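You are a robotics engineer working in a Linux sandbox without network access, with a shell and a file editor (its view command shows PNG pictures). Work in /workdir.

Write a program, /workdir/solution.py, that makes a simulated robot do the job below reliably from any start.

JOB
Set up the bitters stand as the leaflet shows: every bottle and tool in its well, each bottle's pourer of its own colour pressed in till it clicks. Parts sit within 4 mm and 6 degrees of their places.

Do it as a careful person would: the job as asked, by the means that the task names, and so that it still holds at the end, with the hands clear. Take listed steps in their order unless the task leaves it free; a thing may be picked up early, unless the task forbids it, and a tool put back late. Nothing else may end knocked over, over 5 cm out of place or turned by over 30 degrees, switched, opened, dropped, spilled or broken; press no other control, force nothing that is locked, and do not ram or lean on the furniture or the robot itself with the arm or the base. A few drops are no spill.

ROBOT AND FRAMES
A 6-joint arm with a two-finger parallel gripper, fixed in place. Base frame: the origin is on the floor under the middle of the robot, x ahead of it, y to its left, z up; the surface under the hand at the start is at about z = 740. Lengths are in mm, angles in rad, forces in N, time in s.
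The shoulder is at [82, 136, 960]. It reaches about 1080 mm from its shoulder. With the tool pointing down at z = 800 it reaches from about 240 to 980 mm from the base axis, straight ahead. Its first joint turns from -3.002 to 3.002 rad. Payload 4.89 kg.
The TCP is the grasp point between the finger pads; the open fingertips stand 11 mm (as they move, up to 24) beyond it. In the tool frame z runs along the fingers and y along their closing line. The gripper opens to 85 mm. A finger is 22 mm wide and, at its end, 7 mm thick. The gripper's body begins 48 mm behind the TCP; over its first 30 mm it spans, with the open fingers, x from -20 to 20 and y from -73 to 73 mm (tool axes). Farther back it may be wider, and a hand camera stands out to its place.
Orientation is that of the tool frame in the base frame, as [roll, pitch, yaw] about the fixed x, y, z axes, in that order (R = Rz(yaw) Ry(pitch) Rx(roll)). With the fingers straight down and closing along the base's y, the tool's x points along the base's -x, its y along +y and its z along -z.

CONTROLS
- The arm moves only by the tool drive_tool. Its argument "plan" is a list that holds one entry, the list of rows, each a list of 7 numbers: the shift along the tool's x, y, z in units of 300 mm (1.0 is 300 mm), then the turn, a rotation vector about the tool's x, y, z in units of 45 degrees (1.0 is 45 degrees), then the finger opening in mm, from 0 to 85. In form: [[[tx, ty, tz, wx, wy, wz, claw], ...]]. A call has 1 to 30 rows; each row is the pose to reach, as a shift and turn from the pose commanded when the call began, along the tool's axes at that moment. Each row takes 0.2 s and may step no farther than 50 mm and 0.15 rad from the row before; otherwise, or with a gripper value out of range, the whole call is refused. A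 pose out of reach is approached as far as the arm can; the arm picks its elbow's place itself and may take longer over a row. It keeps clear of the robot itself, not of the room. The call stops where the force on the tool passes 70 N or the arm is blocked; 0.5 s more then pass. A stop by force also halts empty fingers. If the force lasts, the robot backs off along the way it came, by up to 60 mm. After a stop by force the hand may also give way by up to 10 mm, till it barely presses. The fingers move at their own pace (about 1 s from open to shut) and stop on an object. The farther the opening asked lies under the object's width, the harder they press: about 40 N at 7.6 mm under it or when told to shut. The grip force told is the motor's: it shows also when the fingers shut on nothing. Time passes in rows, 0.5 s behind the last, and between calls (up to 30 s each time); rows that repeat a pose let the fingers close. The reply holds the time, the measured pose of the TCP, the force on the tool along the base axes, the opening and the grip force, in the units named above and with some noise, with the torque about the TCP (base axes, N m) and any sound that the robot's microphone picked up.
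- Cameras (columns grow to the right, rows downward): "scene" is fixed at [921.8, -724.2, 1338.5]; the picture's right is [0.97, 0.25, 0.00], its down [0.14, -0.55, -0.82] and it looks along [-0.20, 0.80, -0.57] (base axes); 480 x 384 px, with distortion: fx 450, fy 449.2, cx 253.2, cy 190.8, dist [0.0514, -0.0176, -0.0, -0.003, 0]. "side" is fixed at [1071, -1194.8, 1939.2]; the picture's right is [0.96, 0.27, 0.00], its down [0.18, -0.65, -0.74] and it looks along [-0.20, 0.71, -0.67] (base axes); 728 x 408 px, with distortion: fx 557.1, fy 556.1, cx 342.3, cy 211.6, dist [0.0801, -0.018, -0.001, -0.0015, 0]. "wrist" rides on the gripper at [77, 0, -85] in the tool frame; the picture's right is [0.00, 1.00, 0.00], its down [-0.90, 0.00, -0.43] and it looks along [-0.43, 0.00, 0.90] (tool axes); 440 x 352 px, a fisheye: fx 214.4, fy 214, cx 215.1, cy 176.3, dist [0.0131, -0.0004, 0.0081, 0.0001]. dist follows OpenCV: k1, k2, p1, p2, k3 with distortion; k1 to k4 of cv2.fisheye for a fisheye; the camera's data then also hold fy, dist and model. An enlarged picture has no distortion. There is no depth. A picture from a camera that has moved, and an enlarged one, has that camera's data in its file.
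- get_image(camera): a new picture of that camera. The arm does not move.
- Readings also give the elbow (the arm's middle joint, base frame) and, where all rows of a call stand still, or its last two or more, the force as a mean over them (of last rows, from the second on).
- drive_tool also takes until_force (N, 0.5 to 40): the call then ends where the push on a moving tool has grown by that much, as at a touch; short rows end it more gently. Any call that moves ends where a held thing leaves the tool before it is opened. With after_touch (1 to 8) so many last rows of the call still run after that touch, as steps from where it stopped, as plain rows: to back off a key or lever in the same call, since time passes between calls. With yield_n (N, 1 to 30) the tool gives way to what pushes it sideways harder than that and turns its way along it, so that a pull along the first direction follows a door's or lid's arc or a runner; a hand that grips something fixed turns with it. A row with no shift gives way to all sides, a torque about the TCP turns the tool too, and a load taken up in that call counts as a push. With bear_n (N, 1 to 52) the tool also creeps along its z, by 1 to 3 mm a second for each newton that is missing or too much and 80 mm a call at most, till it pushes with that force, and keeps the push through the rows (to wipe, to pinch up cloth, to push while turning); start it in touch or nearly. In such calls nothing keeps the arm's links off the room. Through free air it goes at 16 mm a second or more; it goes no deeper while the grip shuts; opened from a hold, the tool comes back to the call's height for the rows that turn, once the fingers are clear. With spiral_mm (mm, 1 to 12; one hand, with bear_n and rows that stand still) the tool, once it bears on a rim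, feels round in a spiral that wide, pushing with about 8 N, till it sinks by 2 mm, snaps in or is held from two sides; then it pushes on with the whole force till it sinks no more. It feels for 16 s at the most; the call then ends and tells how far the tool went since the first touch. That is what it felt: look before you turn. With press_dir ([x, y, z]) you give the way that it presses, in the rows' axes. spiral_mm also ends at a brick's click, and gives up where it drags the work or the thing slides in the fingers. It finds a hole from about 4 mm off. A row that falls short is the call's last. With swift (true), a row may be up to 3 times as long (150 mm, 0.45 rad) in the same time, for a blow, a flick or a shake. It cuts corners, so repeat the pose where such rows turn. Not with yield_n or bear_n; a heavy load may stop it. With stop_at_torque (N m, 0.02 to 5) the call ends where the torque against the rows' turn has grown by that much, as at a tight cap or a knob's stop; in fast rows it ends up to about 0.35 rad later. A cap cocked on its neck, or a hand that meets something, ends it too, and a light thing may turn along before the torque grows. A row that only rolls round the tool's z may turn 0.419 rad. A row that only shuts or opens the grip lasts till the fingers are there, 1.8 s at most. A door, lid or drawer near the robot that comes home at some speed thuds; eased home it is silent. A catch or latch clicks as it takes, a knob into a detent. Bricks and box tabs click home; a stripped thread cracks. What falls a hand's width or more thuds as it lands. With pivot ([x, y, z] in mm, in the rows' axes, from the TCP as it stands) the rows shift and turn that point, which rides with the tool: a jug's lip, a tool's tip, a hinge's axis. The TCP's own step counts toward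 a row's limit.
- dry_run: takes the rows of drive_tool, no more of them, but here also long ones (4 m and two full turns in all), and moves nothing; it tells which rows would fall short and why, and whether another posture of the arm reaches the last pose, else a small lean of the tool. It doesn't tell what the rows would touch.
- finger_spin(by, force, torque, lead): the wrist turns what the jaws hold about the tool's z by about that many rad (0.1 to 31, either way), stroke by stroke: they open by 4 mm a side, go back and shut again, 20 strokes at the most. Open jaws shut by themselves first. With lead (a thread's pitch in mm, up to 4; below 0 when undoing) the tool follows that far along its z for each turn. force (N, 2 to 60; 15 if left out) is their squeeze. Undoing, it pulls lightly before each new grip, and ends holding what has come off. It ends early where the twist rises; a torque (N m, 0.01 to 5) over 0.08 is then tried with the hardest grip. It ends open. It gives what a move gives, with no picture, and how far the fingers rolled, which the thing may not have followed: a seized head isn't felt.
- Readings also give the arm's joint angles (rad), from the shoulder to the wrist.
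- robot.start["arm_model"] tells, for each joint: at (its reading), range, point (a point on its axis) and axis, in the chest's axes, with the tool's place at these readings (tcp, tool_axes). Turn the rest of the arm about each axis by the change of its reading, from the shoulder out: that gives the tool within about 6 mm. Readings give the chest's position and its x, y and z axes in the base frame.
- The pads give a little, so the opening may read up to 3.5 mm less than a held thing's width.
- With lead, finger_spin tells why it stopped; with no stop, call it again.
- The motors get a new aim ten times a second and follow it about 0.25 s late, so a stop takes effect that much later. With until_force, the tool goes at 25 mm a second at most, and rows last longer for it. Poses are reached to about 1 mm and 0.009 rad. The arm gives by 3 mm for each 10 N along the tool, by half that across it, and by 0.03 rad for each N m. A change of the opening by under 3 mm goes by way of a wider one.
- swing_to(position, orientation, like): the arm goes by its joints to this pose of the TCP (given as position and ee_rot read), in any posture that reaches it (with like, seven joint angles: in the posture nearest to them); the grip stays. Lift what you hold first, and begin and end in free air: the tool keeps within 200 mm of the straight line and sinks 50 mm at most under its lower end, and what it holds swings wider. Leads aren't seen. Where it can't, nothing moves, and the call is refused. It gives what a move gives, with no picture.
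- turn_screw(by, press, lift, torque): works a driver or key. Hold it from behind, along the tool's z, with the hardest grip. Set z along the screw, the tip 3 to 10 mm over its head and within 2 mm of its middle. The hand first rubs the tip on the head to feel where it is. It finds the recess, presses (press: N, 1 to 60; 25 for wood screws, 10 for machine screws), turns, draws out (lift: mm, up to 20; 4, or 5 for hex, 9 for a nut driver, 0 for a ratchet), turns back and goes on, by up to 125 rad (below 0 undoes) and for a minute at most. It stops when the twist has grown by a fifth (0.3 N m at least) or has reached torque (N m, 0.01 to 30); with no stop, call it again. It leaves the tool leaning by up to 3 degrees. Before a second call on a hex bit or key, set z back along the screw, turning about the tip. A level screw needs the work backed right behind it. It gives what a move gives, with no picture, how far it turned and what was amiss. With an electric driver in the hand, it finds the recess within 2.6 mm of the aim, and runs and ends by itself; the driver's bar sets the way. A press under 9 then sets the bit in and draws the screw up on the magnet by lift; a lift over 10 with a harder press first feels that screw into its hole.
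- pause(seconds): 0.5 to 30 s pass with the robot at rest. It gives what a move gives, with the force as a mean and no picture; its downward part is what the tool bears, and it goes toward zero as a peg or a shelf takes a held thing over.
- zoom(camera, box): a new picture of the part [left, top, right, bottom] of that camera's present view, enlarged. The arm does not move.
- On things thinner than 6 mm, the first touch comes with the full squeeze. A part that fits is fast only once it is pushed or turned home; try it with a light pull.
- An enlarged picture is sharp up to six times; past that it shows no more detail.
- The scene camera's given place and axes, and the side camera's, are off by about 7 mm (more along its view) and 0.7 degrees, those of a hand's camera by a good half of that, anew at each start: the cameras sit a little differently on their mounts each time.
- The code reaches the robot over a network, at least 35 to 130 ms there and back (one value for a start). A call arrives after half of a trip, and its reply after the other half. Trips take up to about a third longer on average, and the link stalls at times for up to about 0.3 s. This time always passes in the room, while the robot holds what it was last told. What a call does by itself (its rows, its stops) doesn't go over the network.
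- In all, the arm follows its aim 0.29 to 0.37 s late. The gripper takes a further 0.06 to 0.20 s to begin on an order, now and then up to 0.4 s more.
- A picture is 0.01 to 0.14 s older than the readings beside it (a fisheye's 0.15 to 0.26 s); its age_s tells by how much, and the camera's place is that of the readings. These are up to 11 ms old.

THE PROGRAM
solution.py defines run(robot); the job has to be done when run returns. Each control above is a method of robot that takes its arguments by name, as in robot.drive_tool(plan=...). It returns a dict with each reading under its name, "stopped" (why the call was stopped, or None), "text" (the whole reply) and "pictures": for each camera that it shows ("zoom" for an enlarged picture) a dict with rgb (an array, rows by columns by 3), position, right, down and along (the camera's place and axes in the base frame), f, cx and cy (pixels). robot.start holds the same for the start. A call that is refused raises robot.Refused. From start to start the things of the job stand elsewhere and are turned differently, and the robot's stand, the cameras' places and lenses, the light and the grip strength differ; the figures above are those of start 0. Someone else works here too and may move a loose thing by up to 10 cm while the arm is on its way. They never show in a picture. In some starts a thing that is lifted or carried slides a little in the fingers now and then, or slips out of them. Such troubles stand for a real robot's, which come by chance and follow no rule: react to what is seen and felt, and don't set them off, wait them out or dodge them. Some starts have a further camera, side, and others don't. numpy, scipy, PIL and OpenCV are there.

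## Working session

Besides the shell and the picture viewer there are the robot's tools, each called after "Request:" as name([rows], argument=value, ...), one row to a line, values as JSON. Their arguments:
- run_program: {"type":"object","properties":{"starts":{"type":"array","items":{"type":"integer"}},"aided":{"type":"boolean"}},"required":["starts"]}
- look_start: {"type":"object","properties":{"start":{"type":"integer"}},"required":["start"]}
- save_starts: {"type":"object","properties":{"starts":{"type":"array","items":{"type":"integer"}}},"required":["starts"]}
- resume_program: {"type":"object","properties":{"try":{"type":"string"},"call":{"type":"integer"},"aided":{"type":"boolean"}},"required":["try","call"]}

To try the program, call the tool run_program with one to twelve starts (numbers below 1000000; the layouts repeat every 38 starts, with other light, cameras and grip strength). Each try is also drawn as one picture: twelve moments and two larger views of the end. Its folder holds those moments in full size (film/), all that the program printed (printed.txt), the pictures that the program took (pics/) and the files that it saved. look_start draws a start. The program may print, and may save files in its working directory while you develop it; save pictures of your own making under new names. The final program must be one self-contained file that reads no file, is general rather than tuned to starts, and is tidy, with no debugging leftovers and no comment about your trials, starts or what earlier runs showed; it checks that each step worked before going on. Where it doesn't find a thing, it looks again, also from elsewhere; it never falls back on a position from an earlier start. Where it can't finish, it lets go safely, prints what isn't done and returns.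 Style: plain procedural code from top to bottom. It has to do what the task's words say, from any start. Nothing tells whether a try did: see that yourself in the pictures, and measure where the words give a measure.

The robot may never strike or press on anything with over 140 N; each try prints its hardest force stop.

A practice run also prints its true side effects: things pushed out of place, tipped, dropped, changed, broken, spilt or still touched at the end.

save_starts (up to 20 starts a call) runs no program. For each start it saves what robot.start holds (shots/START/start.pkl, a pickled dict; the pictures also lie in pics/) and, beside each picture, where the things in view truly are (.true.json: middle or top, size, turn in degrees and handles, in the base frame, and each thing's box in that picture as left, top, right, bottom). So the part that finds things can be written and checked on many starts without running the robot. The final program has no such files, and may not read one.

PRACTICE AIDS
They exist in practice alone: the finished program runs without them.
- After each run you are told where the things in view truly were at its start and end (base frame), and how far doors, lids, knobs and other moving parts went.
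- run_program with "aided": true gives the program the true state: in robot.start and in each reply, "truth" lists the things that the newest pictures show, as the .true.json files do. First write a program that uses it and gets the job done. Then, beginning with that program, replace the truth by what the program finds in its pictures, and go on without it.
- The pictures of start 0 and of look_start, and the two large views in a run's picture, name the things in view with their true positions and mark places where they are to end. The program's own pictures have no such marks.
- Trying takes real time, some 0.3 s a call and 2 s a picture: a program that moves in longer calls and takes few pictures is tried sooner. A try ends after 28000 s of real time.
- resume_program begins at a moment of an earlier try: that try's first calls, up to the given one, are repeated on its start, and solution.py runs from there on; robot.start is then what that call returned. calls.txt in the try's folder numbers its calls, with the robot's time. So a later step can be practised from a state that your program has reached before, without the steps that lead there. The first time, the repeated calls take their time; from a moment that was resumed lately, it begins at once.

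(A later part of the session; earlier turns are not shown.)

```bash
cd /workdir && grep -n "pause" solution.py; grep -n -B30 -A14 "pause" solution.py; grep -n -i -E "slip|raise " solution.py
```

```text
1775:        job["robot"].pause(seconds=2)
1745-    seat = seat_of(name, job["world"])
1746-    for force in (12, 16):
1747-        if any("snap" in sound or "click" in sound for sound in job["heard"]):
1748-            break
1749-        lower(job, seat, force, beyond=2 + 0.7 * force)
1750-    if any("snap" in sound or "click" in sound for sound in job["heard"]):
1751-        job["clicked"].add(name)
1752-
1753-
1754-def move_part(job, name, plan, seats, depth):
1755-    """Picks a part up by the plan and sets it on one of the seats(). Returns whether all went as planned."""
1756-    world = job["world"]
1757-    if not grip(job, name, plan):
1758-        return False
1759-    job["heard"] = []
1760-    drive(job, [raised(job["aim"], lift_for(name, world[name], world))], step=10, rest=3)
1761-    seat = carry(job, seats, depth)
1762-    done = seat is not None and (insert(job, seat, depth) if depth else lower(job, seat, 3, beyond=5) < 5)
1763-    if done and depth and kind_of(name) == "pourer":
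1764-        if job["width"] > 25:
1765-            press(job, name)
1766-        elif job["heard"]:
1767-            job["clicked"].add(name)
1768-    if not done and job["width"] > 3:
1769-        put_back(job)
1770-    slipped, place = hold_is_lost(job), middle_of(name, job["tcp"] @ job["in_hand"])
1771-    let_go(job, max(job["width"], 9) + 11)
1772-    if slipped:
1773-        world[name] = standing(name, place, world)
1774-        job["hints"].append((name, middle_of(name, world[name]), 2.5))
1775:        job["robot"].pause(seconds=2)
1776-        search_again(job, [name])
1777-    elif done and depth:
1778-        world[name] = pose(seat[:3, 3], (0, 0, heading(world[name])))
1779-    return done
1780-
1781-
1782-def put_back(job):
1783-    """Sets the held part down on a free spot, or else where it was, or else on whatever is under it."""
1784-    name, world, origin = job["held"], job["world"], job["origin"]
1785-    sunk = 30 * hold_is_lost(job)  # the most that it may hang lower than was last seen
1786-    job["in_hand"] = inverse(job["tcp"]) @ shifted(job["tcp"] @ job["in_hand"], -sunk * UP)
1787-    spots = seats_aside(name, {**world, name: origin}, job["ground"]) + [(5, origin)]
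1788-    seat = plan_release(name, job["in_hand"], job["width"], spots, world, job["tcp"], 1.6)[1]
1789-    seat = origin if seat is None else seat
1770:    slipped, place = hold_is_lost(job), middle_of(name, job["tcp"] @ job["in_hand"])
1772:    if slipped:
```

```bash
cd /workdir && for d in runs/025_*/; do cmp $d/solution.py solution.py && echo same; done | sort | uniq -c; python - <<'E'
from PIL import Image, ImageDraw
import glob
fs=sorted(glob.glob('runs/025_*/film.png'))
W=Image.new('RGB',(4*480,3*384))
for i,f in enumerate(fs):
    im=Image.open(f).convert('RGB').crop((995,400,1245,600)).resize((480,384),Image.LANCZOS)
    ImageDraw.Draw(im).text((4,4),f.split('/')[1],fill=(255,255,0))
    W.paste(im,((i%4)*480,(i//4)*384))
W.save('dev/ends_025.png')
E
```

```text
     12 same
```

View /workdir/dev/ends_025.png

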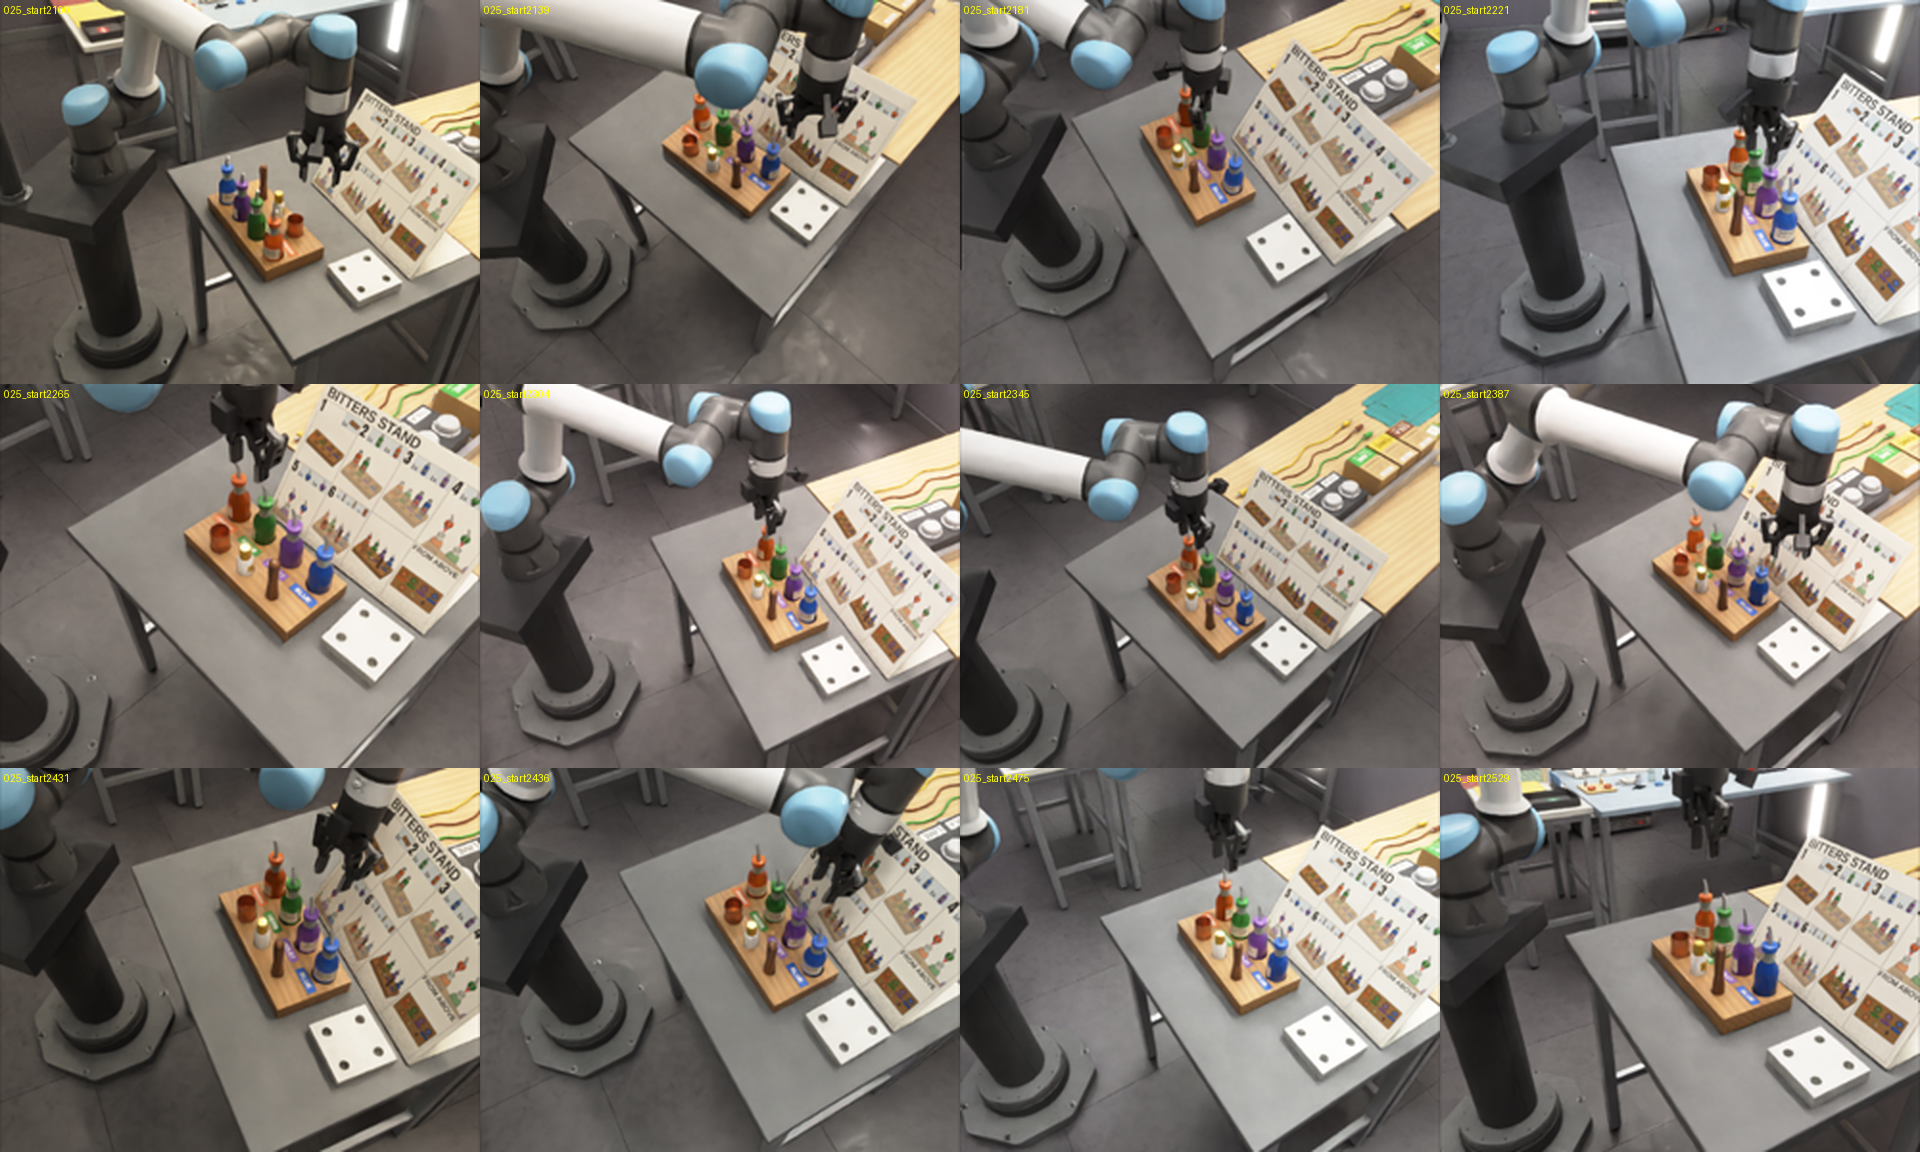

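```bash
cd /workdir && grep -n -A8 "def hold_is_lost" solution.py; rm -rf __pycache__; md5sum solution.py
```

```text
1669:def hold_is_lost(job):
1670-    """Whether the part has left the fingers, or has slid so far that it hangs by a thinner piece."""
1671-    return job["width"] < max(3, job["grip width"] - 5)
1672-
1673-
1674-def check_hold(job, also=()):
1675-    """Measures how the part lies in the fingers now. Returns the picture, or nothing if the hold is lost."""
1676-    name, world = job["held"], job["world"]
1677-    if hold_is_lost(job):
29e0767ebcd0cffb45095f1418c5c30b  solution.py
```

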